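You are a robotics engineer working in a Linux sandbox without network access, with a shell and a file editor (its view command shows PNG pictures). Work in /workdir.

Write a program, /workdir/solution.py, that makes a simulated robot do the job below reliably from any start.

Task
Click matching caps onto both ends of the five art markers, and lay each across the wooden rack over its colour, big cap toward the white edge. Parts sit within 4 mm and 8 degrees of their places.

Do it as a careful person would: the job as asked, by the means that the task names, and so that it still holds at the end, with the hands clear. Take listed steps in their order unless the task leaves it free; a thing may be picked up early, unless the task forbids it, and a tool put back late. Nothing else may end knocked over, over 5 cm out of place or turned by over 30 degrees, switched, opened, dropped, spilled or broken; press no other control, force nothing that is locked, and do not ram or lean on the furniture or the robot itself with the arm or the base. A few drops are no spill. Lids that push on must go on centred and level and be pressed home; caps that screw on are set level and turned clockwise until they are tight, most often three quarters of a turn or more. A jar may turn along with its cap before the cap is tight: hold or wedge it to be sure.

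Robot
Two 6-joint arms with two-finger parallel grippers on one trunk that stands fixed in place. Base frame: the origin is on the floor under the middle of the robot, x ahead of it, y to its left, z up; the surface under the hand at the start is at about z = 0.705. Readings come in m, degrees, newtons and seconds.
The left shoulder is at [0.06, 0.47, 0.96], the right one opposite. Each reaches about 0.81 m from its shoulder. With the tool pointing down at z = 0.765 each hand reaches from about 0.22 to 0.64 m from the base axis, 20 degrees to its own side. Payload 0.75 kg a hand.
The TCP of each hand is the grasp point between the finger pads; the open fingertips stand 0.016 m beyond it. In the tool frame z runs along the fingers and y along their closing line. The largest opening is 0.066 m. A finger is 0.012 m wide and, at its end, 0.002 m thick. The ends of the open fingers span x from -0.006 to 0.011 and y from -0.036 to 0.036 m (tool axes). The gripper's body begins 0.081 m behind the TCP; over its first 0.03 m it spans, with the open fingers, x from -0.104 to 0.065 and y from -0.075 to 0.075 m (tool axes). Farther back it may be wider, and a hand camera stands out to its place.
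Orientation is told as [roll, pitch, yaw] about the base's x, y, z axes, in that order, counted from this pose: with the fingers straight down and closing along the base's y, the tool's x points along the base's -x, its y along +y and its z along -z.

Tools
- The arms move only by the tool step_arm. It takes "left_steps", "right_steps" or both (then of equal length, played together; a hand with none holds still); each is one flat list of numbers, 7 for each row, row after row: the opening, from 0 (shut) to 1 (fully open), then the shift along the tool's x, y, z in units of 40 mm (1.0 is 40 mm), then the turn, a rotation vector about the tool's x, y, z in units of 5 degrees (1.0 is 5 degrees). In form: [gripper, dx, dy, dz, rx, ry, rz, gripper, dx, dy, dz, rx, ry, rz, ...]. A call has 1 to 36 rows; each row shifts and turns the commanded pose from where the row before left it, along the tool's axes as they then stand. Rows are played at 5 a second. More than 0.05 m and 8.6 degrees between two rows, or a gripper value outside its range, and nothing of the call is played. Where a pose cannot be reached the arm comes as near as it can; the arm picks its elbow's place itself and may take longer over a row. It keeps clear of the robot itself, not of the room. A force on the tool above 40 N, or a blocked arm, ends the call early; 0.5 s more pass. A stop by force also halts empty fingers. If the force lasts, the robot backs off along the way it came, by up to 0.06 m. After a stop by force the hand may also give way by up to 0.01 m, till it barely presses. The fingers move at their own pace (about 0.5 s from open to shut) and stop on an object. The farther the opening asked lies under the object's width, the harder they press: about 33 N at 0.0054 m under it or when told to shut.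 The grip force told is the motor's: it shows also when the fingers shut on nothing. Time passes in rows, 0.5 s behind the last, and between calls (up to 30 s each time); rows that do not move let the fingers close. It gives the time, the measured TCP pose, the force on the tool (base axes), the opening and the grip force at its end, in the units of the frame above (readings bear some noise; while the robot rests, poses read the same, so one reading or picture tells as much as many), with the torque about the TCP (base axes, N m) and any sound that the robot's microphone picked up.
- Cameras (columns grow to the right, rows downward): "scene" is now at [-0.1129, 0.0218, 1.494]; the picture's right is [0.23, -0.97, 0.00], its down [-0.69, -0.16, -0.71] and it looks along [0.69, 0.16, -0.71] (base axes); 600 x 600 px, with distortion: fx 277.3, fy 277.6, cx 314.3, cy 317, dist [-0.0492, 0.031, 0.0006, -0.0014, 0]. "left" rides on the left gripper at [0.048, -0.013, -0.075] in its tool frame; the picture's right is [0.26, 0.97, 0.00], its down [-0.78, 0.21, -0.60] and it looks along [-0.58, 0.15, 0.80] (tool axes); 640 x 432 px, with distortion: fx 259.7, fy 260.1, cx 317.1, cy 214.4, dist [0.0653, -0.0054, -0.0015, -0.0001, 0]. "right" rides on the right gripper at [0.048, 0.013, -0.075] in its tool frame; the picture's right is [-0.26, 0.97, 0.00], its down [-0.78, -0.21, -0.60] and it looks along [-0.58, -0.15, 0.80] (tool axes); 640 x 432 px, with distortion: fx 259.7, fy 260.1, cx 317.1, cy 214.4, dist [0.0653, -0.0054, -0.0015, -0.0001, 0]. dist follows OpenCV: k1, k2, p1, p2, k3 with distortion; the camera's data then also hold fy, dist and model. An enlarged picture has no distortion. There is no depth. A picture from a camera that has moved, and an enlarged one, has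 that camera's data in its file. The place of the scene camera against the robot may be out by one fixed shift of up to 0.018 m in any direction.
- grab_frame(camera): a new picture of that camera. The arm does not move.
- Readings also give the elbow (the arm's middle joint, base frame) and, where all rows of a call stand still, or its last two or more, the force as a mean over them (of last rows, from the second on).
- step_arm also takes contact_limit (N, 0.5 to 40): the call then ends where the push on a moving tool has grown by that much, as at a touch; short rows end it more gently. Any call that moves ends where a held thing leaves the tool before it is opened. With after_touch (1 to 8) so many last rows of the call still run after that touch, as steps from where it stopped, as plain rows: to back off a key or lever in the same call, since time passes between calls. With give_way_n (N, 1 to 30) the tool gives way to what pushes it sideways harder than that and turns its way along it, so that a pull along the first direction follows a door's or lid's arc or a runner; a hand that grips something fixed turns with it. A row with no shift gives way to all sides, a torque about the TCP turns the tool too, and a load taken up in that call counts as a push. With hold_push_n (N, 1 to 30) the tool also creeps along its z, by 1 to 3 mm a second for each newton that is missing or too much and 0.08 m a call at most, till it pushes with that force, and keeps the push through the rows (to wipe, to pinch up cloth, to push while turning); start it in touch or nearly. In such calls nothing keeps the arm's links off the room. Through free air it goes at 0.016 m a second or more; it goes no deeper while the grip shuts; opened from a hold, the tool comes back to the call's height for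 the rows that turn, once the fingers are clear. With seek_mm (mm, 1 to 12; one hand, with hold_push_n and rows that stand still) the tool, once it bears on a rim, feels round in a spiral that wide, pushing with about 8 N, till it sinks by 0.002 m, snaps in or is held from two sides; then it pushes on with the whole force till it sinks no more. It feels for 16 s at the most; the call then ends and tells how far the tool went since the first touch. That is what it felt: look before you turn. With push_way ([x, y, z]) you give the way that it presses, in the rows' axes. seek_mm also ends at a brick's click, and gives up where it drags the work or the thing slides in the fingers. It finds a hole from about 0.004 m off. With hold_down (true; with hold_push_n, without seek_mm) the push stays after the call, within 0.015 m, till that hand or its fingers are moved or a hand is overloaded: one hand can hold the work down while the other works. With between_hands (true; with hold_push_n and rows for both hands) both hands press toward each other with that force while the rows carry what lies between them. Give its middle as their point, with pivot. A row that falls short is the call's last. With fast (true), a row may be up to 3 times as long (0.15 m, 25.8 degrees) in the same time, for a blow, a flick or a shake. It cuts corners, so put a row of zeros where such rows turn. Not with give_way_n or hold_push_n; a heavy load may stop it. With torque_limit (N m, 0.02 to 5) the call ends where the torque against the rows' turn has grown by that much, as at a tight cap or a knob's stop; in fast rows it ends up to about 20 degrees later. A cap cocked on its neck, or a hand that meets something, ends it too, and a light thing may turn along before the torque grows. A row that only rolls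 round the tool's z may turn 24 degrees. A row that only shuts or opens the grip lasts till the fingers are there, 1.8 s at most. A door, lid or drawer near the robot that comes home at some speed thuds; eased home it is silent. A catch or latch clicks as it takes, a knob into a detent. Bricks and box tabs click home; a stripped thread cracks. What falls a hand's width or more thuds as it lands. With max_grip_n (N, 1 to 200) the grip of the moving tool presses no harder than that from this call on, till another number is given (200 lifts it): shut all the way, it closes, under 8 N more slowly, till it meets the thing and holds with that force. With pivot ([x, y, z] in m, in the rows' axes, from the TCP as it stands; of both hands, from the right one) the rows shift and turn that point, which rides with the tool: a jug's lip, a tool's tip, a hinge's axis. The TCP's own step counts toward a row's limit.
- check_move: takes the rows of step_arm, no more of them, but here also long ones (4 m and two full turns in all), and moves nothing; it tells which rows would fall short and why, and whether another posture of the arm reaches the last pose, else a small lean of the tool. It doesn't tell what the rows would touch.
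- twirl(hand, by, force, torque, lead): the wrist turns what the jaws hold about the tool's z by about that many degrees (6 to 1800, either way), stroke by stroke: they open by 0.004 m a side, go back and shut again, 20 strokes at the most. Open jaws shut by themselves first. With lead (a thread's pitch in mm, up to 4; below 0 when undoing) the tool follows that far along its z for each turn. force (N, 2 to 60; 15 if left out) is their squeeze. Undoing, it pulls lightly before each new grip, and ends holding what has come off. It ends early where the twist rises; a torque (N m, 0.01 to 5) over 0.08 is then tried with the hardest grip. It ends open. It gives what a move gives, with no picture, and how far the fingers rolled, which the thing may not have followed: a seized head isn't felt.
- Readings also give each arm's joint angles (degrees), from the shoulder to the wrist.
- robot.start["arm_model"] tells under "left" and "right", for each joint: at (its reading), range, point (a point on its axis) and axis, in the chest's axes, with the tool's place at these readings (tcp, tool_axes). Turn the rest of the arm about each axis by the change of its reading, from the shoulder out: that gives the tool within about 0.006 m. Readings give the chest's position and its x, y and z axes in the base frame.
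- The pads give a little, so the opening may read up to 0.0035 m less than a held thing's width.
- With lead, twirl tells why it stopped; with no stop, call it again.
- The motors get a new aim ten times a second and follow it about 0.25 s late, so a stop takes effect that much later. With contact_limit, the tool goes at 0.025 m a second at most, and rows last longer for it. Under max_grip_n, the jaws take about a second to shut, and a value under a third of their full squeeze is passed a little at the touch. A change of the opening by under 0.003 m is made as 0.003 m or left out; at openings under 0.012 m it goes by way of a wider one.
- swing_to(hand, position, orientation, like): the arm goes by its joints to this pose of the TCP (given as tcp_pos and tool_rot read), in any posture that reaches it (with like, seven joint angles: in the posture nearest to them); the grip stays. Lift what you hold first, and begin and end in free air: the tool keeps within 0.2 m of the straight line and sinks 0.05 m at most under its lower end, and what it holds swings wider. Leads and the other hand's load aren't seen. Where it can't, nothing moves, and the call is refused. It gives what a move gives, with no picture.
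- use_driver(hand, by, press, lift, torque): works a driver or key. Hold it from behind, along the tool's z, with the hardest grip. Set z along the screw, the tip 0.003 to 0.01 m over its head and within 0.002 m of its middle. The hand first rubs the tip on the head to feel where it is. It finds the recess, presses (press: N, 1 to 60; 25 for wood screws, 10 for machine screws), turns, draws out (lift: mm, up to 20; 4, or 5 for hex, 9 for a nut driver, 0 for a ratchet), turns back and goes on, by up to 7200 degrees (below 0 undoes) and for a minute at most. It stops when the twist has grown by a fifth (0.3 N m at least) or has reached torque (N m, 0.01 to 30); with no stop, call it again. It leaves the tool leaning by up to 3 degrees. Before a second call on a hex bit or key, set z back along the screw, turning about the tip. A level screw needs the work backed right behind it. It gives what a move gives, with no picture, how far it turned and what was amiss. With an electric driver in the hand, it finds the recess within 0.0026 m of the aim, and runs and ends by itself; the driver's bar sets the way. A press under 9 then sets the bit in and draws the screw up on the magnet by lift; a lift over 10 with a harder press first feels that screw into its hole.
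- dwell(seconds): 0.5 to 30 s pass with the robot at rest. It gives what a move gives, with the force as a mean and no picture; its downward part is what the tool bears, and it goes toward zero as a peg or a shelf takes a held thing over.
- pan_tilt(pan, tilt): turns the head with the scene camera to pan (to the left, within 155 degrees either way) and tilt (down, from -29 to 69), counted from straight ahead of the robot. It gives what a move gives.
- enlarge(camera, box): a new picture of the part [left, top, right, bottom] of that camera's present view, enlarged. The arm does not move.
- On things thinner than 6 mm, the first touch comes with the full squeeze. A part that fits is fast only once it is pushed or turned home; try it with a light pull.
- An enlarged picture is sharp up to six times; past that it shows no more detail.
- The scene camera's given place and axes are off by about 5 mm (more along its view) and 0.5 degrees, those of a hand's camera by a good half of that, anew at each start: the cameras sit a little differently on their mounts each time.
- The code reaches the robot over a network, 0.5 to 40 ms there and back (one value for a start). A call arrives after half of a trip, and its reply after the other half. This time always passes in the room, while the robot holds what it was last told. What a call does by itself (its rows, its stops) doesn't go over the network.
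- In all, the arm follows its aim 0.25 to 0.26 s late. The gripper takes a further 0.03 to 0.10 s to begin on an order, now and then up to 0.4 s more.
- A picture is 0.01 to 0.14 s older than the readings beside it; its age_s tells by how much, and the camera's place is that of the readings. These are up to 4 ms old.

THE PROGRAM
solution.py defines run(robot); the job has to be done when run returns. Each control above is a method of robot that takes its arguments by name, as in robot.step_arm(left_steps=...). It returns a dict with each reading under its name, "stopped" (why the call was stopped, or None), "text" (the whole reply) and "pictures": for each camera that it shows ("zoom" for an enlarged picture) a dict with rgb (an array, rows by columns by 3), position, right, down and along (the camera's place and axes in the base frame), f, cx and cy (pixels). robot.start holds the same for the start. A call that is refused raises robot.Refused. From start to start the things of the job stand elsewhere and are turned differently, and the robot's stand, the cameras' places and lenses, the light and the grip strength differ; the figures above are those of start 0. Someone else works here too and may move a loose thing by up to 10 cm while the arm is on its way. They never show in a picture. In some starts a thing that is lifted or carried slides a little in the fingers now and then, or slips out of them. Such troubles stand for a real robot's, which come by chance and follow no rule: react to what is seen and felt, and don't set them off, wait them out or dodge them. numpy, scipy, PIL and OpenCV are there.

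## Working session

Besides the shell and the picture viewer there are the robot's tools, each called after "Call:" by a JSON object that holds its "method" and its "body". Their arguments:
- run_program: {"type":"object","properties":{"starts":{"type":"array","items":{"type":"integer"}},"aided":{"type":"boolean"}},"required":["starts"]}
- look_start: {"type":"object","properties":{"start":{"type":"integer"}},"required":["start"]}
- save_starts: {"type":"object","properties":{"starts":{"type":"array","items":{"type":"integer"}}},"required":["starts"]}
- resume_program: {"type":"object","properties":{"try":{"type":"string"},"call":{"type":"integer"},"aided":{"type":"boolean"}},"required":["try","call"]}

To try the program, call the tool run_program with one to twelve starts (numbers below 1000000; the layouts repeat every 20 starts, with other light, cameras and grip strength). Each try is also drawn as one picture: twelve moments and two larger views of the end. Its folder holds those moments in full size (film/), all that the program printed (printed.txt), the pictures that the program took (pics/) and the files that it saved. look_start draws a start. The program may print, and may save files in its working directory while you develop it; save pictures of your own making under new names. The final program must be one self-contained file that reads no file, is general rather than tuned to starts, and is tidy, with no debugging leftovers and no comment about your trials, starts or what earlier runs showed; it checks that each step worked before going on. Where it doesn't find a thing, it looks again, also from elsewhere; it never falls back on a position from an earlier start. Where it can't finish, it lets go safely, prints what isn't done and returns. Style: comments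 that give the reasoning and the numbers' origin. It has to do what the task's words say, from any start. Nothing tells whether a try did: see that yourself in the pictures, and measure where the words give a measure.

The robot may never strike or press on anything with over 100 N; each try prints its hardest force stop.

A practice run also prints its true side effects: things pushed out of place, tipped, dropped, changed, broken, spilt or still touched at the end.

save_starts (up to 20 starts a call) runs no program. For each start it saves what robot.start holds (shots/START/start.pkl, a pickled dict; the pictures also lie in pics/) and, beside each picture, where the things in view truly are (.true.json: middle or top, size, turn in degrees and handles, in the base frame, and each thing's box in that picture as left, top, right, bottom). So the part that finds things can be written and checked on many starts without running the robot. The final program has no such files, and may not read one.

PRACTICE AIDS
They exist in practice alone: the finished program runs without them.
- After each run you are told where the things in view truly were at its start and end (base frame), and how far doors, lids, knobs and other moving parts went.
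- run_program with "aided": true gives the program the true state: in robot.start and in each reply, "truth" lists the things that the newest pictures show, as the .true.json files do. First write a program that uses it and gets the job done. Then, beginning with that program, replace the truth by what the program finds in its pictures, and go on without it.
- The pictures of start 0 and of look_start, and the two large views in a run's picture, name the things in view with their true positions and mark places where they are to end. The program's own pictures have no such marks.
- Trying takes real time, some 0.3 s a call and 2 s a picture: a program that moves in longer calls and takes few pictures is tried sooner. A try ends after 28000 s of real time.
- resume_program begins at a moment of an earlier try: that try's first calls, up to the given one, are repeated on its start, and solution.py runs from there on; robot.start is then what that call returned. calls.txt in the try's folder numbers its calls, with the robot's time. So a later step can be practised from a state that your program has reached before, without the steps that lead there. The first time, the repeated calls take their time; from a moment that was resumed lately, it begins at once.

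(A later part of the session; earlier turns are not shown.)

```bash
cd /workdir && sed -n 800,1160p sol.py
```

```text
        caps = [self.caps[kind, marker.colour] for marker in self.markers for kind in END if kind not in marker.has]
        return [thing for thing in [self.rack] + self.markers + caps if all(thing is not arm.holds for arm in self.arms)]

    def lying(self):
        return [thing for thing in self.loose() if thing.seen]

    def painted(self, colour):
        """Places where lying things show this colour."""
        return np.reshape([apply(thing.pose, np.array([x, y, 0]) * MM) for thing in self.lying()
                           for x, y, paint, sign in thing.spots() if paint == colour and sign > 0], (-1, 3))

    def to_squeeze(self, marker):
        """Whether a marker has both caps on, but one is still to be pressed home on the mat."""
        return len(marker.has) == 2 and marker.slack and marker.squeezed < 2

    def other(self, arm):
        return self.right if arm is self.left else self.left

    def misfit(self, marker):
        """How far a marker lies from its place on the rack, in parts of what is accepted."""
        if not (self.rack.seen and marker in self.lying() and len(marker.has) == 2):
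            return np.inf
        off = between(self.rack.pose @ slot(marker.colour), marker.pose) / UNITS
        # Along the slot, 2.2 mm is about what the head camera resolves, and grows to 3 with each laying so that the
        # work ends. Beyond 5 mm across or 4 degrees of turn, the marker can't be in both of its notches.
        return np.abs(off[[0, 1, 5]] / [min(2.2 + 0.2 * marker.shelved, 3), 5, 4]).max()

    # ------------------------------------------------------------ moving

    def ask(self, control, **arguments):
        """Use a control, and listen for caps that click."""
        reply = getattr(self.robot, control)(**arguments)
        self.snaps += str(reply.get('heard')).count('snap')
        return reply

    def call(self, control, **arguments):
        """Use a control that moves something, and read the arms."""
        reply = self.ask(control, **arguments)
        for arm in self.arms:
            arm.read(reply)
        self.reply = reply  # dev
        trace('call', self, control)
        return reply

    def drive(self, *legs, speed=FAST, rest=0):
        """Play legs, each {arm: joint angles to command}, the last at this speed (m a row). Then rest some rows."""
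        paths = {arm: [arm.chain(arm.aim)[0]] for arm in legs[-1]}
        for leg in legs:
            count = max(arm.rows(aim, speed if leg is legs[-1] else FAST) for arm, aim in leg.items())
            for arm, aim in leg.items():
                paths[arm] += arm.path(aim, count)
                arm.aim = aim.copy()
        # After a long leg the arm is still catching up with its aim.
        rest += 3 * (count > 8)
        # step_arm counts in 40 mm and 5 degrees, and takes 36 rows a call.
        rows = {arm: np.array([np.r_[arm.opening / FULL_OPEN, between(A, B) / np.repeat([40 * MM, 5 * DEG], 3)]
                               for A, B in zip(path + path[-1:] * rest, path[1:] + path[-1:] * rest)])
                for arm, path in paths.items()}
        for i in range(0, max(map(len, rows.values())), 36):
            reply = self.call('step_arm', **{arm.side + '_steps': r[i:i + 36].ravel().tolist() for arm, r in rows.items()})
            stop = reply['stopped'] or '; '.join(key for key in reply if 'out of reach' in key)
            if stop:
                for arm in paths:
                    arm.aim = arm.q + arm.lead(arm.q) * (not reply['stopped'])
                break
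        for arm in self.arms:
            # The thinnest part is 13 mm thick, and the pads give 3.5 mm at most.
            if arm.holds and arm.width < 8:
                lost, arm.holds = arm.holds, None
                lost.play = ADRIFT
                raise Trouble(f'the {lost} is not in the hand')
        if stop:
            raise Trouble(stop)

    def swing(self, arm, q):
        """An absolute move, after which the robot's aim is known for certain."""
        T = arm.chain(q)[0]
        angles = Rotation.from_matrix(T[:3, :3] @ DOWN[:3, :3]).as_euler('xyz', degrees=True)
        self.call('swing_to', hand=arm.side, position=T[:3, 3].tolist(), orientation=angles.tolist(),
                  like=np.insert(q / DEG, 2, 0).tolist())
        arm.aim = q

    def anchor(self, arm):
        """Long relative moves let the robot's aim drift from ours: an absolute move makes the two agree again."""
        with suppress(self.robot.Refused):
            self.swing(arm, arm.aim)

    def go(self, goals, **options):
        """Arrive at {arm: joint angles}. First take up the joints' friction, so that all of them start together."""
        if any(q is None for q in goals.values()):
            raise Trouble('out of reach')
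        way = {arm: np.clip((q - arm.q) / (0.12 * DEG), -1, 1) for arm, q in goals.items()}
        self.drive({arm: arm.q + arm.lead(arm.q, way[arm]) for arm in goals},
                   {arm: q + arm.lead(q, way[arm]) for arm, q in goals.items()}, **options)
        for arm, q in goals.items():
            arm.adapt(q - arm.q, way[arm])
            # Sag and friction explain a centimetre or two and some degrees; more means that something is in the way.
            if norm(between(arm.tcp, arm.chain(q)[0]) / UNITS / np.repeat([35, 20], 3)) > 1:
                arm.aim = arm.q + arm.lead(arm.q)
                raise Trouble(f'the {arm.side} hand has not arrived')

    def move(self, hands, **options):
        """Bring the hands to {arm: true pose}."""
        self.go({arm: arm.solve(H) for arm, H in hands.items()}, **options)

    def travel(self, hands):
        """A long move, which begins by lifting whatever hangs low."""
        low = {arm: arm.raised(CLEAR + 0.015 - arm.lowest()) for arm in hands if arm.lowest() < CLEAR}
        if low:
            self.go(low)
        careful = {arm: H for arm, H in hands.items() if arm.holds and arm.holds.slack}
        if others := {arm: H for arm, H in hands.items() if arm not in careful}:
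            self.move(others, rest=1)
        for arm, H in careful.items():
            for step in self.level_way(arm, H):
                self.move({arm: step}, rest=1)
        for arm in hands:
            self.anchor(arm)

    def relax(self):
        """Stop pushing: command both arms to where they are."""
        self.drive({arm: arm.q + arm.lead(arm.q) for arm in self.arms}, speed=8 * MM, rest=1)

    def correct(self, arms, miss):
        """One small step of the arms that takes the weighted miss(joint angles) toward zero."""
        q = np.concatenate([arm.q for arm in arms])
        ease, step = np.tile(Arm.EASE, len(arms)), np.zeros(len(q))
        J = jacobian(lambda x: miss(*x.reshape(-1, 6)), q)
        for _ in range(2):
            step -= np.linalg.solve(J.T @ J + np.diag(ease ** -2), J.T @ miss(*(q + step).reshape(-1, 6)))
        self.go(dict(zip(arms, (q + step).reshape(-1, 6))), speed=4 * MM, rest=1)

    def settle(self, arm, H, tolerance, tries=6):
        """Creep to a pose until within a tolerance (mm along the tool's axes), sparing the shoulder where possible."""
        scale = np.r_[0.2 * MM * np.array(tolerance), [0.6 * DEG] * 3]
        for _ in range(tries):
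            miss = between(H, arm.hand())
            if norm(miss[:3] / MM / tolerance) < 1 and norm(miss[3:]) < 1.5 * DEG:
                break
            q = arm.solve(H)
            if q is None or abs(q[1] - arm.q[1]) > 0.6 * DEG:
                self.go({arm: q}, speed=8 * MM, rest=1)
            else:
                self.correct([arm], lambda q: between(H, arm.hand(q)) / scale)
        trace('settle', arm, _, between(H, arm.hand()))
        # The fingers, the notches and the soft joints forgive another 3 mm.
        if norm(between(H, arm.hand())[:3] / MM / np.add(tolerance, 3)) > 1:
            raise Trouble(f'the {arm.side} hand does not get to its place')

    def jaws(self, arm, opening):
        """Open or shut (mm) and wait for the fingers."""
        arm.opening = opening
        self.drive({arm: arm.aim}, rest=2)

    def withdraw(self, arm):
        """Draw the fingers back between their own line and straight up, in steps, so that a late joint drags nothing."""
        H = arm.hand()
        for way in (5, 12, 25, 60):
            q = arm.solve(shift(*unit(UP - 3 * H[:3, 2]) * way * MM) @ H)
            self.go({arm: arm.raised(way / 2 * MM) if q is None else q}, speed=max(5, way / 3) * MM, rest=1)

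    def let_go(self, arm):
        arm.holds = None
        self.jaws(arm, RELEASE)
        self.withdraw(arm)

    def aside(self, arm):
        """Where a hand is out of the other's way and out of the head's view: with a load, still over the mat."""
        if not arm.holds:
            return shift(0.3, 0.5 * arm.outward, 0.95) @ DOWN
        H = arm.hand()
        spot = shift(np.clip(H[0, 3], 0.33, 0.42), 0.24 * arm.outward, max(CLEAR + 0.02 + H[2, 3] - arm.lowest(), 0.8))
        return min((spot @ turn(z=yaw * DEG) @ pose(H[:3, :3]) for yaw in range(-90, 91, 15)),
                   key=lambda H: self.strain(arm, H) + self.winding(arm, H))

    def make_room(self, *arms):
        """Send these hands aside, unless they are there already."""
        far = {arm: H for arm in arms for H in [self.aside(arm)] if norm(H[:3, 3] - arm.hand()[:3, 3]) > 0.04}
        if far:
            self.travel(far)

    # ------------------------------------------------------------ looking

    def picture(self, camera, middle=None, size=None):
        """A plain picture, or an enlarged square about a direction (both as tangents of the view angle)."""
        if middle is None:
            reply = self.ask('grab_frame', camera=camera)
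        else:
            plain = self.plain[camera]
            size = round(size * plain['f'])
            corner = np.multiply(middle, plain['f']) + [plain['cx'], plain['cy']] - size / 2
            left, top = np.clip(corner, 0, np.array(plain['rgb'].shape[1::-1]) - size).astype(int).tolist()
            reply = self.ask('enlarge', camera=camera, box=[left, top, left + size, top + size])
        picture, = reply['pictures'].values()
        trace('picture', self, camera, picture, reply)
        return picture

    def wrist_view(self, arm):
        """A wrist camera's picture. Until one has shown nearly all of the open fingertips, each is also used for that."""
        view = View(self.picture(arm.side), arm.side)
        if arm.opening == FULL_OPEN and arm.fingers < 0.9:
            arm.find_fingers(view)
        return view

    def close_up(self, point):
        """The head camera's sharpest view of a point: 100 of its 600 pixels, which is the sixfold enlargement."""
        X = apply(inv(self.head), point)
        return View(self.picture('scene', X[:2] / X[2], 0.36), 'scene')

    def overview(self):
        """Three enlarged pictures of the table, joined into one."""
        # Each is enlarged 4.5 times; side by side they span the mat and a margin round it.
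        f, centre, joined = 1250, np.array([850, 250]), np.zeros((600, 1700, 3), np.uint8)
        for across in (-0.44, 0.44, 0):
            tile = self.picture('scene', (across, 0.04), 0.48)
            scale = f / tile['f']
            cv2.warpAffine(tile['rgb'], np.c_[scale * np.eye(2), centre - scale * np.array([tile['cx'], tile['cy']])],
                           joined.shape[1::-1], joined, cv2.INTER_CUBIC, cv2.BORDER_TRANSPARENT)
        return View({**tile, 'rgb': joined, 'f': f, 'cx': centre[0], 'cy': centre[1]}, 'scene')

    def first_look(self):
        """Find the parts, and by them correct the head camera's pose and mark out the mat."""
        for pan, tilt in ((0, 53), (8, 50), (-8, 56)):
            self.call('pan_tilt', pan=pan, tilt=tilt)
            view = self.overview()
            self.head = view.pose
            plan = Plan(view, self.head)
            for thing in self.loose():
                self.locate(thing, view, plan)
            # Over half of the 16 things are enough for this; the rest are searched for when they are needed.
            if len(self.lying()) > 8:
                self.level(view)
                parts = np.vstack([apply(thing.pose, thing.axis(2)) for thing in self.lying() if thing is not self.rack])
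                self.mat = parts.min(0), parts.max(0)
                return
        raise Trouble('the markers and caps cannot be made out')

    def survey(self):
        """With the hands aside, find where everything is now, and whether the loose caps are still on."""
        self.make_room(*self.arms)
        view = self.overview()
        plan = Plan(view, self.head)
        for thing in self.loose():
            if thing.kind == 'marker' and thing.colour in self.rack.has:
                thing.pose, thing.play = self.rack.pose @ slot(thing.colour), ON_MAT
            self.locate(thing, view, plan)
            gone = {kind for kind in thing.slack if thing.seen and not thing.wears(kind, view, self.head)}
            thing.has, thing.slack = thing.has - gone, thing.slack - gone
        if self.rack.seen:
            # Three times the accepted error still hides the slot's patch.
            self.rack.has = {marker.colour for marker in self.markers if self.misfit(marker) < 3}

    def locate(self, thing, view, plan):
        """Confirm a thing where it was, or else search the whole table for it."""
        eye, found = self.camera(view.camera), []
        others = [other for other in self.lying() if other is not thing and (thing.kind in END or other.kind == thing.kind)]

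        def rated(at, reaches, bonus=0):
            """A guess fitted and scored. It loses where a like thing lies, or where a wrist camera has found nothing."""
            if thing is self.rack:
                level, tipped = (thing.match(view, eye, stance, reaches, ON_MAT) for stance in stances(at))
                trace('stances', round(level[0], 2), round(tipped[0], 2))
                share, at = tipped if tipped[0] > level[0] + 0.08 else level
            else:
                share, at = thing.match(view, eye, at, reaches, thing.play)
            taken = any(other.distance(at[None, :3, 3]) < MM for other in others if other.colour in (None, thing.colour))
            missed = view.camera == 'scene' and thing.missed is not None and norm(at[:3, 3] - thing.missed) < 4 * MM
            return share + bonus - 0.25 * (taken or missed), at
        if thing.pose is not None:
            found.append(rated(thing.pose, (8, 4, 3), 0.05))
        if not found or found[0][0] < GOOD[thing.kind]:
            flips = (0, np.pi) if thing.kind == 'marker' else (0,)
            found += [rated(at @ turn(z=flip), (10, 5, 3)) for at in plan.guesses(thing) for flip in flips]
        share, at = max(found, key=first, default=(0, None))
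        thing.seen = share > ENOUGH[thing.kind]
        trace('locate', self, thing, [f[0] for f in found], at)
        if thing.seen:
            # Farther off than a fit can err: it has been moved, and what was known of how it lies no longer holds.
            if thing.pose is not None and norm(between(thing.pose, at) / [8, 8, 20, 90, 20, 20] / UNITS) > 1:
                thing.mouth_seen, thing.play = False, thing.play if thing is self.rack else ADRIFT
            thing.pose, thing.missed = at, None

    def search(self, thing):
        """Look for what the head doesn't see with the cameras of the empty hands."""
        for arm in self.arms:
            for x, y in ((0.22, 0.25), (0.4, 0.3), (0.4, 0.12), (0.25, 0.05), (0.4, -0.05)):
                H = shift(x, y * arm.outward, 0.84) @ DOWN
                if not (thing.seen or arm.holds) and self.strain(arm, H) < 5:
                    arm.opening = FULL_OPEN
                    self.travel({arm: H})
                    view = self.wrist_view(arm)
                    self.observe([view], [arm])
                    self.locate(thing, view, Plan(view, self.camera(arm.side)))
            self.make_room(arm)
        return thing.seen

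    def level(self, view):
        """Correct the head camera's height and lean by the known sizes of what lies on the level mat."""
        things = self.lying()
        shapes, owners = zip(*[(shape, i) for i, thing in enumerate(things) for shape in thing.shapes(view)])

        def poses(x):
            head = pose(rot([x[0], x[1], 0]) @ self.head[:3, :3], self.head[:3, 3] + UP * x[2])
            return head, [thing.pose @ twist(d) for thing, d in zip(things, x[3:].reshape(-1, 6))]

        def place(x):
            head, at = poses(x)
            return [inv(head) @ at[i] for i in owners]
        play = [np.maximum(ON_MAT, 5 * SEARCH)] * len(things)
        fit = Fit(shapes, place, np.r_[0.5 * DEG, 0.5 * DEG, 12 * MM, np.ravel(play)], (5, 3, 3))
        trace('level', fit.x[:3] / [DEG, DEG, MM], np.sqrt(np.diag(fit.cov))[:3] / [DEG, DEG, MM], np.round(fit.hits / fit.tried, 2))
        self.head, at = poses(fit.x)
        for thing, T in zip(things, at):
            thing.pose = T

    def camera(self, name):
        """A camera's true pose."""
        if name == 'scene':
            return self.head
        arm = self.arms[SIDES.index(name)]
        return arm.hand() @ arm.eye

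    def rough_offset(self, arm, view, cov):
        """Of many possible errors of the hand, the one that lays most coloured spots on their colour."""
        errors = np.random.default_rng(0).multivariate_normal(np.zeros(6), cov, 4000)
        score = -0.05 * np.sum(errors @ np.linalg.inv(cov) * errors, 1)
        for colour in HUE:
            X = apply(inv(arm.hand()), self.painted(colour))
            X = X[(apply(inv(arm.eye), X)[:, 2] > 0.05) & (norm(X) < 0.3)]
            if len(X):
                X = apply(inv(arm.eye), X - errors[:, None, :3] - np.cross(errors[:, None, 3:], X))
                uv = view.pixel(X)
                glow = cv2.GaussianBlur(np.clip(view.colour(colour) / 0.4, 0, 1), (0, 0), 5)
                score += np.sum(sample(glow, uv) * view.inside(uv), 1)
        return errors[score.argmax()]

    def find_grip(self, arm, view):
        """Things slide in the fingers: try the grip from several starts, and change to one that fits clearly better."""
        def attempt(slide, pitch):
            grip = nudged(arm.grip, [slide * MM, 0, 0, pitch * DEG, 0])
            fit = Fit(arm.holds.shapes(view), lambda x: [inv(arm.eye) @ nudged(grip, x)], IN_HAND, (10, 5, 3))
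            return fit.hits[0], nudged(grip, fit.x)
        hits, grip = max((attempt(*start) for start in product((-14, -7, 0, 7, 14), (-12, 0, 12))), key=first)
        if hits > 1.15 * attempt(0, 0)[0] + 5:
            trace('slid', str(arm.holds), hits, attempt(0, 0)[0], between(arm.grip, grip) / UNITS)
            arm.grip = grip

    def observe(self, views, arms, lying=True):
        """Fit the hands, what they hold and (with lying) what lies about to pictures of one moment, and learn from it.
        Gives the fitted poses, and the share of each thing's outline that was found."""
        for arm, view in zip(arms, views):
            if arm.holds and lying:
                self.find_grip(arm, view)
        doubts = {arm: arm.doubt() for arm in arms}
        hands = {arm: arm.hand() for arm in arms}
        holder = {arm.holds: arm for arm in arms if arm.holds}
        shapes, owners = [], []
        for view in views:
            for thing in self.lying() * lying + list(holder):
                at = hands[holder[thing]] @ holder[thing].grip if thing in holder else thing.pose
                X = apply(inv(self.camera(view.camera)) @ at, thing.axis())
```

```bash
cd /workdir && sed -n 1160,1520p sol.py
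```

```text
                X = apply(inv(self.camera(view.camera)) @ at, thing.axis())
                # Beyond 0.35 m, a marker is only some ten pixels thick in a wrist view.
                if view.inside(view.pixel(X[X[:, 2] > 0.03])).any() and (view.camera == 'scene' or norm(X).min() < 0.35):
                    for shape in thing.shapes(view):
                        shapes.append(shape)
                        owners.append(thing)
        if not shapes:
            return {}, {}
        blocks = {arm: doubts[arm][1] for arm in arms}
        for thing in owners:
            blocks[thing] = np.diag((IN_HAND if thing in holder else thing.play) ** 2)
        ends = np.cumsum([len(b) for b in blocks.values()])
        part = {key: slice(end - len(b), end) for (key, b), end in zip(blocks.items(), ends)}

        def poses(x):
            at = {arm: hands[arm] @ twist(x[part[arm]]) for arm in arms}
            for thing in dict.fromkeys(owners):
                d = x[part[thing]]
                at[thing] = at[holder[thing]] @ nudged(holder[thing].grip, d) if thing in holder else thing.pose @ twist(d)
            return at

        def place(x):
            at = poses(x)
            eyes = {'scene': inv(self.head), **{arm.side: inv(at[arm] @ arm.eye) for arm in arms}}
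            return [eyes[shape[0].camera] @ at[thing] for shape, thing in zip(shapes, owners)]
        guess, reaches = np.zeros(ends[-1]), (12, 8, 5, 3)
        # A hand that may be 6 mm off could lock on to the wrong edges of a 15 mm part: place it by colours first.
        if len(views) == 1 and np.trace(blocks[arms[0]][:3, :3]) > (6 * MM) ** 2:
            guess[:6] = self.rough_offset(arms[0], views[0], blocks[arms[0]])
            reaches = (16,) + reaches
        fit = Fit(shapes, place, block_diag(*blocks.values()), reaches, guess)
        for arm in arms:
            arm.learn(*doubts[arm], fit.x[part[arm]], fit.cov[part[arm], part[arm]])
            if arm.holds in part:
                arm.grip = nudged(arm.grip, fit.x[part[arm.holds]])
        trace('observe', fit, part, shapes, owners)
        own = {thing: np.array([owner is thing for owner in owners]) for thing in owners}
        return poses(fit.x), {thing: fit.hits[k].sum() / max(fit.tried[k].sum(), 30) for thing, k in own.items()}

    def sight(self, arm, thing):
        """Where a lying thing is, by the wrist camera. It is trouble if it isn't where it was."""
        view = self.wrist_view(arm)
        at, share = self.observe([view], [arm])
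        eye = self.camera(arm.side)
        # The head camera only gave its sight line: it may lie on the table, on the mat, or on top of something.
        if thing.play is ADRIFT:
            ray = thing.pose[:3, 3] - self.head[:3, 3]
            heights = MAT + (REST[thing.kind] + np.array([-9, 0, 8, 16])) * MM - thing.pose[2, 3]
            share[thing], at[thing] = max((thing.match(view, eye, shift(*ray * h / ray[2]) @ thing.pose, (12, 8, 5, 3), ADRIFT)
                                           for h in heights), key=first)
            if share[thing] > CLOSE[thing.kind]:
                thing.pose = at[thing]
        trace('sight', str(thing), round(share.get(thing, 0), 2), thing in at and between(thing.pose, at[thing]) / UNITS)
        for cap in self.caps.values():
            if share.get(cap, 0) > 0.6 and cap is not arm.holds and not cap.mouth_seen:
                cap.find_mouth(view, inv(eye) @ at[cap])
        if share.get(thing, 0) < CLOSE[thing.kind]:
            thing.missed = thing.pose[:3, 3]
            raise Trouble(f'the {thing} is not where it was')
        return at[thing]

    # ------------------------------------------------------------ planning

    def strain(self, arm, H, opening=None, target=None):
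        """How awkward a hand pose is: about 1 is fine, and from HARD on it isn't tried. It grows as the elbow straightens,
        a joint nears its end or the gripper nears the trunk. With an opening it is a pose down among the things: then the
        way up from it must be in reach too, and the hand should keep 4 mm from all but its target."""
        q = arm.solve(H, exact=False)
        if q is None or q[2] < 27 * DEG or arm.room(q) < 2.5 * DEG:
            return np.inf
        strain = (max(46 - q[2] / DEG, 0) ** 2 / 100 + max(15 - arm.room(q) / DEG, 0) ** 2 / 50
                  + max((TRUNK_GAP - trunk_gap(arm.chain(q)[0])) / MM, 0) ** 2 / 25)
        if opening is not None:
            above = arm.solve(shift(z=0.07) @ H, exact=False)
            if above is None or arm.room(above) < 2 * DEG:
                return np.inf
            points = apply(H, hand_points(opening))
            near = [thing.distance(points) for thing in self.lying()
                    if thing is not target and norm(thing.pose[:3, 3] - H[:3, 3]) < 0.25]
            gap = min(near + [points[-len(BODY):, 2].min() - MAT - 15 * MM]) / MM
            strain += max(4 - gap, 0) ** 2 / 4
        return strain

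    def winding(self, arm, H):
        """A small cost for the turning of the joints on the way to a pose."""
        q = arm.solve(H, exact=False)
        return 0 if q is None else np.sum(((q - arm.q) / (90 * DEG)) ** 2)

    def level_way(self, arm, H):
        """Steps that bring a marker to H and tilt it no more than it does at the ends, as a loose cap would slide off.
        They are the shortest chain through a cloud of such postures, in the free air on the arm's own side."""
        rises = sorted(np.arcsin((end @ arm.grip)[2, 0]) for end in (arm.hand(), H))
        ranges = [(0.3, 0.45), (0.16, 0.35), (0.82, 0.96), (-np.pi, np.pi), rises, (-70 * DEG, 70 * DEG)]
        cloud = [hand_at(shift(x, y * arm.outward, z) @ turn(z=yaw) @ turn(y=-rise), arm.grip, roll)
                 for x, y, z, yaw, rise, roll in np.random.default_rng(0).uniform(*np.transpose(ranges), (2000, 6))]
        outline = arm.outline()
        steps = [T for T in cloud if apply(T, outline)[:, 2].min() > CLEAR + 0.02 and self.strain(arm, T) < 1]
        q = [arm.solve(T, exact=False) for T in [H] + steps] + [arm.q]
        if q[0] is None:
            raise Trouble('out of reach')
        # Between two postures up to 45 degrees apart, evenly moving joints tilt it by under 5 degrees more.
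        # Longer hops are so dear that they are only taken where there is no other way.
        hops = cdist(q, q) / (45 * DEG)
        nearer = dijkstra(1 + hops ** 2 + 1000 * np.maximum(hops - 1, 0), indices=0, return_predecessors=True)[1]
        way, i = [], nearer[-1]
        while i:
            way.append(steps[i - 1])
            i = nearer[i]
        trace('level_way', round(max(norm(np.diff([arm.q] + [arm.solve(T, exact=False) for T in way + [H]], axis=0))) / DEG), len(way) + 1)
        return way + [H]

    def grasps(self, arm, thing):
        """Ways to take a lying thing, as (strain, grip, roll). A finished marker may also be taken by a cap."""
        parts = [thing.kind] + (list(END) if len(thing.has - thing.slack) == 2 else [])
        found = []
        # A cap is always taken with the camera toward its mouth, so that it can watch the nib go in.
        for part, way, tilt in product(parts, (1, -1) if thing.kind == 'marker' else (1,), np.arange(-35, 36, 5) * DEG):
            options = []
            for roll in np.arange(-30, 31, 5) * DEG:
                grip = grip_for(part, way, tilt, roll)
                grip = grip if part == thing.kind else marker_in(part, grip)
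                strain = self.strain(arm, hand_at(thing.pose, grip, roll), 2 * RADIUS[part] + 10, thing)
                # Upright grasps hold best; a roll costs more than a tilt, as it lifts one finger toward the part's top.
                strain += (tilt / (25 * DEG)) ** 2 + (roll / (13 * DEG)) ** 2 + (part != thing.kind) * (2 - way)
                options.append((strain, grip, roll))
            found.append(min(options, key=first))
        return sorted(found, key=first)

    def berth(self, arm, place, grip, target=None):
        """The easiest roll for laying a held thing at a place, as (strain, roll)."""
        return min((self.strain(arm, hand_at(place, grip, roll), RELEASE, target) + (roll / (15 * DEG)) ** 2, roll)
                   for roll in np.arange(-30, 31, 5) * DEG)

    def effort(self, arm, H):
        """Strain of a pose for pushing: a straight elbow's friction would read as a great force and stop the arm."""
        q = arm.solve(H, exact=False)
        return np.inf if q is None else self.strain(arm, H) + max(75 - q[2] / DEG, 0) ** 2 / 150

    def places(self):
        """Spots and headings all over the part of the mat that the things came from."""
        low, high = self.mat
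        for x, y, yaw in product(np.linspace(low[0], high[0], 9), np.linspace(low[1], high[1], 31), range(0, 360, 30)):
            yield shift(x, y, MAT) @ turn(z=yaw * DEG)

    def room_for(self, points):
        """How far some points are from all that lies about, or lay there when it was last seen."""
        return min(thing.distance(points) for thing in self.loose() if thing.pose is not None)

    def raising(self, marker, low):
        """The easiest way to stand the marker in the left hand upright where the right can press on it:
        its poses on the way, the left hand's roll, and the right hand's lean and spin.
        A loose lower cap would fall off in the air, so then the marker rises with that cap close to the mat."""
        left, right = self.arms
        rises, options = np.arange(10 if low in marker.slack else 50, 91, 20) * DEG, []
        for place in self.places():
            stages = [standing(place, low, rise) for rise in rises]
            gap = self.room_for(apply(stages[0], marker.axis(15))) / MM
            # 14 mm leave room for a barrel's radius and a finger.
            for roll in np.array([-30, 0, 30] if gap > 14 else []) * DEG:
                hands = [hand_at(at, left.grip, roll) for at in stages]
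                if self.strain(left, hands[-1]) < HARD:
                    top = place[:3, 3] + UP * 2 * sum(HALF.values()) * MM
                    strain, *stance = min((self.effort(right, poke(top, hands[-1], lean, spin)) + lean / (15 * DEG), lean, spin)
                                          for lean, spin in product((15 * DEG, 30 * DEG), (-90 * DEG, 90 * DEG)))
                    if strain < HARD:
                        strain += max(self.strain(left, H, 2 * RADIUS['marker']) for H in hands) + max(30 - gap, 0) ** 2 / 100
                        options.append((strain + (roll / (30 * DEG)) ** 2, stages, roll, stance))
        strain, *plan = min(options, key=first, default=[np.inf])
        trace('raising', len(options), round(strain, 1), plan and (plan[0][-1][:3, 3], plan[0][0][:2, 0] * -END[low], plan[1] / DEG, np.array(plan[2]) / DEG))
        if strain > 2 * HARD:
            raise Trouble(f'there is no room to stand the {marker} up')
        return plan

    # ------------------------------------------------------------ handling

    def peek(self, arm, thing):
        """Look at a thing and its neighbours from beyond one end; at a cap, until it is clear which end is open."""
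        def strain(H):
            return self.strain(arm, H) + 10 * (1 + H[2, 2])
        # The camera looks back under the hand, so a hand 0.1 m off and tilted away from an end faces that end.
        stations = [min((hand_at(thing.pose, grip_for(thing.kind, way, tilt * DEG), roll * DEG) @ shift(z=-0.1)
                         for roll in range(-40, 41, 10)), key=strain) for way in (1, -1) for tilt in (-20, -35)]
        arm.opening = FULL_OPEN
        for H in sorted(stations, key=strain):
            if strain(H) < np.inf:
                self.travel({arm: H})
                self.sight(arm, thing)
                if thing.mouth_seen or thing.kind == 'marker':
                    return
        raise Trouble(f'the {thing} cannot be seen well enough')

    def pick(self, arm, thing, grip, roll):
        """Take a lying thing, after a last look from 35 mm above it; then look how it sits in the fingers.
        The jaws open only 5 mm a side beyond it, to pass between its neighbours."""
        arm.opening = 2 * RADIUS[thing.kind] + 10
        above = hand_at(thing.pose, grip, roll) @ shift(z=-0.035)
        self.travel({arm: shift(z=0.02) @ above @ shift(z=-0.02)})
        self.move({arm: above}, rest=1)
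        H = hand_at(self.sight(arm, thing), grip, roll)
        self.move({arm: H @ shift(z=-8 * MM)}, speed=10 * MM)
        self.settle(arm, H, (1.5, 2, 0.8))
        arm.holds, arm.grip = thing, grip
        if thing.kind == 'marker':
            self.rack.has.discard(thing.colour)
        self.jaws(arm, 0)
        self.move({arm: shift(z=0.015) @ H}, speed=6 * MM, rest=1)
        self.move({arm: shift(z=0.07) @ H}, speed=15 * MM, rest=1)
        self.observe([self.wrist_view(arm)], [arm])

    def hover(self, arm, place, roll):
        """Carry what is held to 65 mm over a place, which clears a marker on the rack."""
        self.make_room(self.other(arm))
        self.travel({arm: hand_at(shift(z=0.065) @ place, arm.grip, roll)})

    def put(self, arm, place, roll, drop):
        """Let a thing go from just above its place (drop, mm), so that the hand doesn't press on what is below."""
        self.move({arm: hand_at(shift(z=(drop + 10) * MM) @ place, arm.grip, roll)}, speed=12 * MM, rest=1)
        self.settle(arm, hand_at(shift(z=(drop + 4) * MM) @ place, arm.grip, roll), (1.5, 1.5, 3))
        self.settle(arm, hand_at(shift(z=drop * MM) @ place, arm.grip, roll), (1, 1.5, 1.5), 4)
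        arm.holds.pose, arm.holds.play, arm.holds.missed = place, ON_MAT, None
        self.let_go(arm)

    def lay_down(self, arm):
        """Lay what a hand holds on a free spot of the mat that suits whoever needs it next."""
        thing, (low, high), options = arm.holds, self.mat, []
        taker = self.right if thing.kind in END else self.left if len(thing.has) < 2 or thing.slack else self.other(arm)
        grip = footing(thing)[1] if self.to_squeeze(thing) else grip_for(thing.kind, 1, 0)
        for place in self.places():
            place = shift(z=REST[thing.kind] * MM) @ place
            points = apply(place, thing.axis(15))
            # The mat reaches at least a centimetre beyond the outermost parts.
            if np.maximum(low - points, points - high)[:, :2].max() < 10 * MM and (gap := self.room_for(points)) > 14 * MM:
                H = hand_at(place, arm.grip, 0)
                now, later = self.strain(arm, H) / 4, self.strain(taker, hand_at(place, grip, 0)) / 4
                options.append((min(now, 5) + min(later, HARD) + max(35 - gap / MM, 0) ** 2 / 100
                                + norm(place[:3, 3] - arm.hand()[:3, 3]) + self.winding(arm, H) / 4, place))
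        # Only the likeliest spots get the slow check for the fingers' room.
        strain, roll, place = min(((rank + strain, roll, place) for rank, place in sorted(options, key=first)[:30]
                                   for strain, roll in [self.berth(arm, place, arm.grip)]), key=first, default=(np.inf, 0, 0))
        trace('lay_down', str(thing), len(options), strain, roll / DEG, strain < np.inf and (place[:3, 3], place[:2, 0]))
        if strain == np.inf:
            raise Trouble(f'there is no room to lay the {thing} down')
        self.hover(arm, place, roll)
        self.move({arm: hand_at(shift(z=0.035) @ place, arm.grip, roll)}, rest=1)
        self.observe([self.wrist_view(arm)], [arm])
        self.put(arm, place, roll, 1)
        self.make_room(arm)

    def empty_hands(self):
        for arm in self.arms:
            if arm.holds:
                self.lay_down(arm)

    def find_slot(self, arm, low, place):
        """Look at the rack from just above a slot, or with the hand leant where that hides the slot."""
        patch = apply(place, np.array([[-PATCH_X, 0, -SEATED], [PATCH_X, 0, -SEATED]]) * MM)
        floor = apply(low, arm.outline())[:, 2].min()
        leant = [low @ turn(y=lean * DEG) for lean in (-35, -20, 15, 30, 45)]
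        stations = [low] + [shift(z=max(0.025, floor - apply(H, arm.outline())[:, 2].min())) @ H for H in leant]

        def cost(H):
            return self.strain(arm, H) / 4 + 20 * (not arm.sees(H, patch)) + norm(between(low, H)[3:])
        for H in sorted(stations, key=cost)[:3]:
            if cost(H) < np.inf:
                self.move({arm: H}, rest=1)
                with suppress(Trouble):
                    return self.sight(arm, self.rack) @ slot(arm.holds.colour)
        raise Trouble('the rack is not where it was')

    def shelve(self, arm):
        """Lay the held marker in its slot. The notches centre it over the last 2.5 mm; only its place along them is ours."""
        marker = arm.holds
        place = self.rack.pose @ slot(marker.colour)
        strain, roll = self.berth(arm, place, arm.grip)
        trace('shelve', arm.side, strain, roll / DEG)
        if strain > HARD:
            self.lay_down(arm)
            raise Trouble(f'the {marker} cannot be put on the rack with this grasp')
        self.hover(arm, place, roll)
        low = hand_at(shift(z=0.035) @ place, arm.grip, roll)
        place = self.find_slot(arm, low, place)
        # The hand's errors change with its posture, so after a leant look they are measured again upright.
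        if norm(between(low, arm.hand())[3:]) > 10 * DEG:
            self.move({arm: hand_at(shift(z=0.035) @ place, arm.grip, roll)}, speed=15 * MM, rest=1)
            self.observe([self.wrist_view(arm)], [arm])
        self.rack.has.add(marker.colour)
        marker.shelved += 1
        self.put(arm, place, roll, 2.5)

    # ------------------------------------------------------------ capping

    def offset(self, left=None, right=None):
        """The cap's mouth against the marker's end: gap to home, two shifts and two tilts."""
        kind = self.right.holds.kind
        end = self.left.hand(left) @ self.left.grip @ seat(kind)
        mouth = inv(end) @ self.right.hand(right) @ self.right.grip @ shift(HALF[kind] * MM)
        return np.r_[mouth[:3, 3], -mouth[1:3, 0]]

    def advance(self, gap, stray=1.8, beside=(0, 0)):
        """Bring the cap to this gap, and within stray of the marker's axis or of a line beside it (all mm).
        False if something holds it back."""
        # Being in line matters more than the gap.
        aim, scale = np.r_[gap, beside, 0, 0] * MM, np.array([0.3 * MM, 0.1 * MM, 0.1 * MM, 0.2 * DEG, 0.2 * DEG])
        for _ in range(4):
            self.correct(self.arms, lambda left, right: (self.offset(left, right) - aim) / scale)
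            off = self.offset() / MM
            self.gap = off[0]
            trace('advance', gap, off[:3], self.offset()[3:] / DEG)
            if abs(off[0] - gap) < 2.5 and norm(off[1:3] - beside) < stray:
                return True
        return off[0] - gap < 4

    def cross_fit(self, arm, views, start=(0, 0, 0)):
        """Fit one hand, from this shift (mm) on, by its load in the other cameras and the other's load in its own."""
        other, H = self.other(arm), arm.hand()
        own = [view.camera == arm.side for view in views]
        eyes, load = [inv(self.camera(view.camera)) for view in views], other.hand() @ other.grip

        def place(x):
            hand = H @ twist(x)
            return [inv(hand @ arm.eye) @ load if mine else eye @ hand @ arm.grip for mine, eye in zip(own, eyes)]
        shapes = [(other if mine else arm).holds.shapes(view)[0] for mine, view in zip(own, views)]
        return Fit(shapes, place, np.repeat([12 * MM, DEG], 3), (14, 7, 4), np.r_[start, 0, 0, 0] * MM)

    def find_hand(self, arm, view, views):
        """In a new posture a hand may be farther off than a fit reaches: search 20 mm all round for a clearly better match.
        A cap's short outline also fits other things of its colour, so it must be the marker that matches better."""
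        self.find_grip(arm, view)
        best = max((self.cross_fit(arm, views, start) for start in product(range(-20, 21, 10), repeat=3)),
                   key=lambda fit: fit.hits.sum())
        trace('find_hand', arm.side, best.hits, [self.shown(view)[0] for view in views], best.x / UNITS)
        judges = [1, 2] if arm is self.left else [1]
        if best.hits[judges].sum() > 1.3 * sum(self.shown(views[i])[0] for i in judges) + 10:
            arm.loosen(5 * MM)
            J, cov = arm.doubt()
            arm.learn(J, cov, best.x, cov)

    def shown(self, view):
        """How many edge points of the held marker a picture shows where they should be, and how many it could show."""
        marker, at = self.left.holds, inv(self.camera(view.camera)) @ self.left.hand() @ self.left.grip
        points, *_, tried = find_edges(view, at, marker.edges(inv(at)[:3, 3]), marker.colour, 2)
        return len(points), tried

    def watch(self, afresh=False):
        """Measure cap against marker in three pictures, and tell whether they bear the result out.
        After a long move (afresh), what lies about first gives each hand's lean."""
        end = self.left.hand() @ self.left.grip @ seat(self.right.holds.kind)
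        views = [self.wrist_view(arm) for arm in self.arms] + [self.close_up(end[:3, 3])]
        for searched in (False, True):
            if afresh:
                self.observe(views, self.arms)
            for arm in self.arms:
                arm.loosen((2.5 if afresh else 1) * MM)
            self.observe(views, self.arms, lying=False)
            self.gap = self.offset()[0] / MM
            trace('watch', self.offset()[:3] / MM, self.offset()[3:] / DEG)
            # A true match shows the right camera over 40 % of the marker's outline, and the head, past the hands, 20 %.
            # The 25 points of the nib's holder can be as grey as the mat, so after a search they aren't insisted on.
            (near, of_near), (far, of_far) = map(self.shown, views[1:])
            trace('in_sight', near, of_near, far, of_far)
            matched = near > 0.4 * (of_near - 25 * searched) and far > 0.2 * of_far
```

```bash
cd /workdir && sed -n 1520,1862p sol.py
```

```text
            matched = near > 0.4 * (of_near - 25 * searched) and far > 0.2 * of_far
            if matched or searched:
                return matched
            for arm, view in zip(self.arms, views):
                self.find_hand(arm, view, views)

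    def camouflage(self, cap):
        """A cost for a pose where the head camera sees the cap against something of its own colour, and loses its outline."""
        eye, held = self.head[:3, 3], self.right.holds
        rays = apply(cap, np.vstack([held.axis(), held.axis() + [20 * MM, 0, 0]])) - eye
        behind = eye + rays * (MAT + REST['rack'] * MM - eye[2]) / rays[:, 2:]
        # It is clear of a patch from 28 mm on: half of its width, half of the patch's, and a margin.
        return max(28 - norm(self.painted(held.colour)[:, None] - behind).min(initial=1) / MM, 0) ** 2 / 200

    def meet(self):
        """Bring marker and cap into line in the air, the hands rolled apart, where both arms can push well."""
        kind, options = self.right.holds.kind, []
        apart = {arm: shift(0, 0.07 * arm.outward, 0.02) for arm in self.arms}
        # Midway between the shoulders, and low over the mat in case something falls. The grippers' bodies are wider
        # than the two grips are apart, so the hands roll 93 degrees apart; their cameras then also see different sides.
        for x, y, yaw in product((0.39, 0.36, 0.33, 0.3), (0, -0.04, 0.04), range(-30, 31, 10)):
            end = shift(x, y, 0.8) @ turn(z=yaw * DEG)
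            cap = end @ turn(x=45 * DEG) @ shift((NIB[kind] + 25 + HALF[kind]) * MM) @ turn(z=np.pi)
            hands = {self.left: end @ turn(x=-48 * DEG) @ inv(seat(kind)) @ inv(self.left.grip),
                     self.right: cap @ inv(self.right.grip)}
            detour = ((x - 0.39) / 0.08) ** 2 + (y / 0.06) ** 2 + (yaw / 12) ** 2
            efforts = [max(self.effort(arm, H), self.strain(arm, apart[arm] @ H)) for arm, H in hands.items()]
            options.append((sum(efforts) + detour + self.camouflage(cap), hands))
        hands = min(options, key=first)[1]
        self.travel({arm: apart[arm] @ H for arm, H in hands.items()})
        self.move(hands, speed=12 * MM, rest=1)
        for arm, H in hands.items():
            self.settle(arm, H, (4, 4, 4))
        # Until the first cap is on, the errors in this posture are unknown: measure them while still far apart.
        if not any(marker.has for marker in self.markers):
            self.watch(afresh=True)
        self.advance(NIB[kind] + 15, 4)

    def slide_on(self):
        """Thread the cap over the nib in short steps, measuring before the nib's tip and twice on the way."""
        kind = self.right.holds.kind
        self.advance(NIB[kind] + 7)
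        if not self.watch(afresh=True):
            return False
        self.advance(NIB[kind] + 4, 1.2)
        for gaps in (np.linspace(NIB[kind] + 1, NIB[kind] - 5, 3), np.linspace(NIB[kind] - 6, GUIDE[kind], 5)):
            # The narrower mouth is 5 mm in radius: farther off than that, the nib has passed outside the cap.
            if not (all(self.advance(gap) for gap in gaps) and self.watch() and norm(self.offset()[1:3]) < 5 * MM):
                return False
        return True

    def draw_off(self):
        """Take the cap straight back, off the nib or from beside it."""
        off = self.offset() / MM
        for gap in np.linspace(off[0], NIB[self.right.holds.kind] + 7, 4)[1:]:
            self.advance(gap, 4, off[1:3])

    def push(self, arm, point, force):
        """The change of an arm's aim that makes it push with this force at this point, by the joints' springs."""
        return arm.chain(arm.q)[1].T @ np.r_[force, np.cross(point - arm.hand()[:3, 3], force)] / arm.STIFFNESS

    def press(self):
        """Push cap and marker together, ever harder, until they click or slide. Tell whether the cap is at its seat.
        The force readings are mostly friction, so the push is set by the joints' springs instead."""
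        end, seated = self.left.hand() @ self.left.grip @ seat(self.right.holds.kind), None
        for force, more in zip(FORCES, np.diff(FORCES, prepend=0)):
            self.drive({arm: arm.aim + self.push(arm, end[:3, 3], end[:3, 0] * more * arm.outward) for arm in self.arms},
                       speed=3 * MM, rest=1)
            self.gap = self.offset()[0] / MM
            trace('press', force, self.offset()[:3] / MM, self.offset()[3:] / DEG, self.reply['left_contact_force'], self.reply['right_contact_force'])
            # 12 N overcome the arms' friction. A cap that is still 4 mm off by then has caught on something, and
            # hands that close in by 3.5 mm more without a click are sliding along the parts.
            if seated is None and force >= 12:
                seated = self.gap
            if self.snaps or (seated is not None and (seated > 4 or self.gap < seated - 3.5)):
                break
        self.relax()
        return self.snaps or (seated < 4 and self.gap > OVERRUN)

    def click(self):
        """Put the cap in the right hand on the marker in the left. Both hands then hold the marker."""
        left, right = self.arms
        marker, cap = left.holds, right.holds
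        self.meet()
        self.snaps = 0
        for _ in range(4):
            try:
                if (self.gap < GUIDE[cap.kind] + 3 or self.slide_on()) and self.press():
                    break
                self.draw_off()
            except Trouble as trouble:
                print(trouble)
                if self.snaps or not (left.holds and right.holds):
                    break
                self.gap = self.offset()[0] / MM
        trace('clicked', str(cap), self.snaps, round(self.gap, 1))
        # A cap that is over the nib without a click stays on, to be pressed home later.
        if self.snaps or (left.holds and OVERRUN < self.gap < (NIB[cap.kind] if right.holds else GUIDE[cap.kind])):
            marker.has.add(cap.kind)
            if not self.snaps:
                marker.slack.add(cap.kind)
            if right.holds:
                right.holds, right.grip = marker, marker_in(cap.kind, right.grip)
            return
        if left.holds and right.holds:
            # It may be the wrong way round.
            cap.mouth_seen = False
            self.recover()
            self.empty_hands()
        raise Trouble(f'the {cap} has not gone on')

    def press_down(self, marker, low, stance):
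        """Push ever harder on the upright marker's top with the right hand's shut fingertips, until its loose caps click."""
        left, right = self.arms
        high, = set(END) - {low}

        def top():
            return (left.hand() @ left.grip @ face(high))[:3, 3]

        def above(gap):
            return poke(top() + UP * gap * MM, left.hand(), *stance)
        right.opening = 0
        self.travel({right: above(60)})
        self.observe([self.wrist_view(right)], [right])
        # The cap's end is only 13 to 16 mm wide: measure twice on the way down.
        for gap in (35, 14):
            self.settle(right, above(gap), (2, 2, 3))
            for arm in self.arms:
                arm.loosen(MM)
            self.observe([self.wrist_view(arm) for arm in self.arms], self.arms)
        for gap in (6, 1):
            self.settle(right, above(gap), (1.2, 1.2, 2))
        aim = top()
        try:
            # The shoulder's friction swallows over a third of a downward push, so here the steps go on to nearly twice
            # as much, until the reading comes within 7 N of the robot's stop.
            for more in np.diff(np.r_[FORCES, 33:58:2], prepend=0):
                tip = apply(right.hand(), TIP)
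                stray = (tip - aim) / MM
                trace('poke', more, stray, (top() - aim) / MM, self.reply['left_contact_force'], self.reply['right_contact_force'])
                # Stop before the fingertips slide off the cap's end; until then, steer them back with 0.3 N a millimetre.
                if self.snaps >= len(marker.slack) or norm(stray / [7, 7, 14]) > 1 or right.force > 33:
                    break
                self.drive({right: right.aim + self.push(right, tip, np.r_[-0.3 * stray[:2], -more])}, speed=3 * MM, rest=1)
        finally:
            self.relax()
            self.withdraw(right)

    def squeeze(self, marker):
        """Click home caps that are too stiff for the fingers' friction: stand the marker on the mat and press on its top."""
        left, right = self.arms
        low, grip = footing(marker)
        strain, roll = self.berth(left, marker.pose, grip, marker)
        trace('squeeze', str(marker), low, strain, roll / DEG)
        # Where the left hand can't take it in that grip, it is first laid somewhere better.
        if strain > HARD:
            arm = min(self.arms, key=lambda arm: self.grasps(arm, marker)[0][0])
            self.fetch(arm, marker)
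            return self.lay_down(arm)
        if marker.play is ADRIFT:
            self.peek(left, marker)
        self.pick(left, marker, grip, roll)
        stages, roll, stance = self.raising(marker, low)
        self.snaps, marker.squeezed = 0, marker.squeezed + 1

        def hand(at, height):
            return shift(z=height * MM) @ hand_at(at, left.grip, roll)
        self.travel({left: hand(stages[0], 60)})
        self.observe([self.wrist_view(left)], [left])
        for at in stages:
            self.move({left: hand(at, 6)}, speed=10 * MM, rest=1)
        for _ in range(3):
            with suppress(Trouble):
                self.observe([self.wrist_view(left), self.close_up(stages[-1][:3, 3])], [left])
                self.settle(left, hand(stages[-1], 0), (3, 3, 1.5))
                self.press_down(marker, low, stance)
            self.make_room(right)
            if self.snaps >= len(marker.slack):
                marker.slack = set()
                break
        for at in stages[::-1]:
            self.move({left: hand(at, 8)}, speed=10 * MM, rest=1)

    # ------------------------------------------------------------ the job

    def fetch(self, arm, thing, later=lambda grip: 0):
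        """Pick a thing up with the grasp that is easiest now and later. later(grip): the strain of what comes next."""
        self.make_room(self.other(arm))
        # A hand that hasn't been measured yet may be centimetres off, so it first looks from a safe distance.
        measured = arm.fingers and arm.error.any()
        if not measured or thing.play is ADRIFT or (thing.kind in END and not thing.mouth_seen):
            self.peek(arm, thing)
        options = [(now + min(later(grip), HARD), grip, roll) for now, grip, roll in self.grasps(arm, thing)]
        strain, grip, roll = min(options, key=first)
        trace('plan', str(thing), arm.side, round(strain, 1), 'tilt', round(np.arcsin(grip[2, 0]) / DEG), 'way', round(grip[0, 0]), 'roll', round(roll / DEG))
        if strain == np.inf:
            raise Trouble(f'the {thing} is out of reach')
        self.pick(arm, thing, grip, roll)

    def relay(self, arm, thing):
        """Where the other arm reaches a thing much better, let it bring the thing over. Tell whether it did."""
        helper, strain = self.other(arm), self.grasps(arm, thing)[0][0]
        if strain < 12 or strain < self.grasps(helper, thing)[0][0] + 8:
            return False
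        self.empty_hands()
        self.fetch(helper, thing)
        self.lay_down(helper)
        return True

    def finish(self, marker):
        """Take one marker from whatever state it is in to the rack. After a detour it returns early, to be called anew."""
        left, right = self.arms
        caps = [self.caps[kind, marker.colour] for kind in END if kind not in marker.has]
        for thing in [self.rack, marker] + caps:
            if thing in self.loose() and not thing.seen and not self.search(thing):
                marker.rounds += 2
                self.empty_hands()
                raise Trouble(f'the {thing} is nowhere to be seen')
        for arm, needs in ((left, [marker]), (right, caps or [marker])):
            if arm.holds and arm.holds not in needs:
                return self.lay_down(arm)
            if caps and any(self.relay(arm, thing) for thing in needs if thing is not arm.holds):
                return
        if self.to_squeeze(marker):
            if left.holds or right.holds:
                return self.empty_hands()
            self.squeeze(marker)
            if not left.holds:
                return
        # Which hand can lay it on the rack depends on how the rack is turned: the left by the barrel, or the right
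        # by the last cap.
        place = self.rack.pose @ slot(marker.colour)

        def by_barrel(arm, grip):
            return self.berth(arm, place, grip, marker)[0]

        def by_cap(cap, grip):
            return HANDOVER + by_barrel(right, marker_in(cap.kind, grip))
        if not (caps or left.holds or right.holds):
            arm = min(self.arms, key=lambda arm: min(now + min(by_barrel(arm, grip), HARD)
                                                     for now, grip, _ in self.grasps(arm, marker)))
            self.fetch(arm, marker, lambda grip: by_barrel(arm, grip))
        if caps and not right.holds:
            for cap in caps:
                if not cap.mouth_seen:
                    self.make_room(left)
                    self.peek(right, cap)
        # The cap by which the right hand could best do that goes on last.
        ease = {cap: np.inf if cap is right.holds else min(now + by_cap(cap, grip) for now, grip, _ in self.grasps(right, cap))
                for cap in caps}
        caps.sort(key=lambda cap: (cap is not right.holds, -ease[cap]))
        if caps and not left.holds:
            self.fetch(left, marker, lambda grip: min(by_barrel(left, grip), ease[caps[-1]]))
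        for cap in caps:
            stay = by_barrel(left, left.grip) if cap is caps[-1] else 0
            if not right.holds:
                self.fetch(right, cap, lambda grip: min(stay, by_cap(cap, grip)) if stay > HANDOVER else 0)
            self.click()
            if not (left.holds and right.holds):
                raise Trouble(f'one hand has lost the {marker}')
            self.let_go(left if stay > HANDOVER + by_barrel(right, right.grip) and not marker.slack else right)
        if self.to_squeeze(marker):
            return self.lay_down(left)
        self.shelve(left if left.holds else right)

    def recover(self):
        """Bring both hands up into free air, and make the robot's aim known again by an absolute move."""
        if self.left.holds and self.left.holds is self.right.holds:
            self.let_go(self.right)
        for arm in self.arms:
            if not arm.holds and arm.lowest() < 0.82:
                self.jaws(arm, RELEASE)
                self.withdraw(arm)
        self.make_room(*self.arms)
        for arm in self.arms:
            arm.aim = arm.q + arm.lead(arm.q)
            self.anchor(arm)

    def todo(self):
        """The markers that aren't capped and in place."""
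        return [marker for marker in self.markers if self.misfit(marker) > 1]

    def begin(self):
        for arm in self.arms:
            self.swing(arm, arm.solve(self.aside(arm)))
        self.first_look()

    def work(self):
        """Survey and do the next marker until all are done, or have used up their rounds."""
        troubles = 0
        for _ in range(6 * ROUNDS):
            try:
                if troubles:
                    self.recover()
                self.survey()
                # What has gone wrong twice running would likely do so again with the same grips.
                if troubles % 3 == 2:
                    self.empty_hands()
                trace('checkpoint', self)
                todo = [marker for marker in self.todo() if marker.rounds < ROUNDS]
                if not todo:
                    return
                marker = max(todo, key=self.urgency)
                marker.rounds += 1
                self.finish(marker)
                troubles = 0
            except (Trouble, self.robot.Refused, np.linalg.LinAlgError) as trouble:
                print(f'{trouble}: looking again')
                troubles += 1

    def stop(self):
        """Lay down whatever is still held, and take the hands clear."""
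        for _ in range(3):
            with suppress(Trouble, self.robot.Refused):
                if self.left.holds or self.right.holds:
                    self.recover()
                    self.empty_hands()
                return self.make_room(*self.arms)

    def report(self):
        for marker in self.markers:
            faults = [f'its {kind} cap is not on' for kind in END if kind not in marker.has]
            faults += [f'its {kind} cap was not heard to click' for kind in marker.slack]
            faults += ['it is not in its place on the rack'] * (marker in self.todo())
            print(f'{marker}: ' + ('not done: ' + ', '.join(faults) if faults else 'done'))

    def urgency(self, marker):
        """What is in hand comes first, and one that keeps failing lets the others go ahead. Otherwise the far slots
        come first, so that the arm doesn't lean over a marker that is done."""
        held = any(arm.holds and arm.holds.colour == marker.colour for arm in self.arms)
        far = norm((self.rack.pose @ slot(marker.colour))[:3, 3] - self.left.points[1]) if self.rack.seen else 0
        return held, -(marker.rounds // 5), far


def run(robot):
    job = Job(robot)
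    try:
        job.begin()
        job.work()
    except (Trouble, robot.Refused) as trouble:
        print(trouble)
    job.stop()
    job.report()
```

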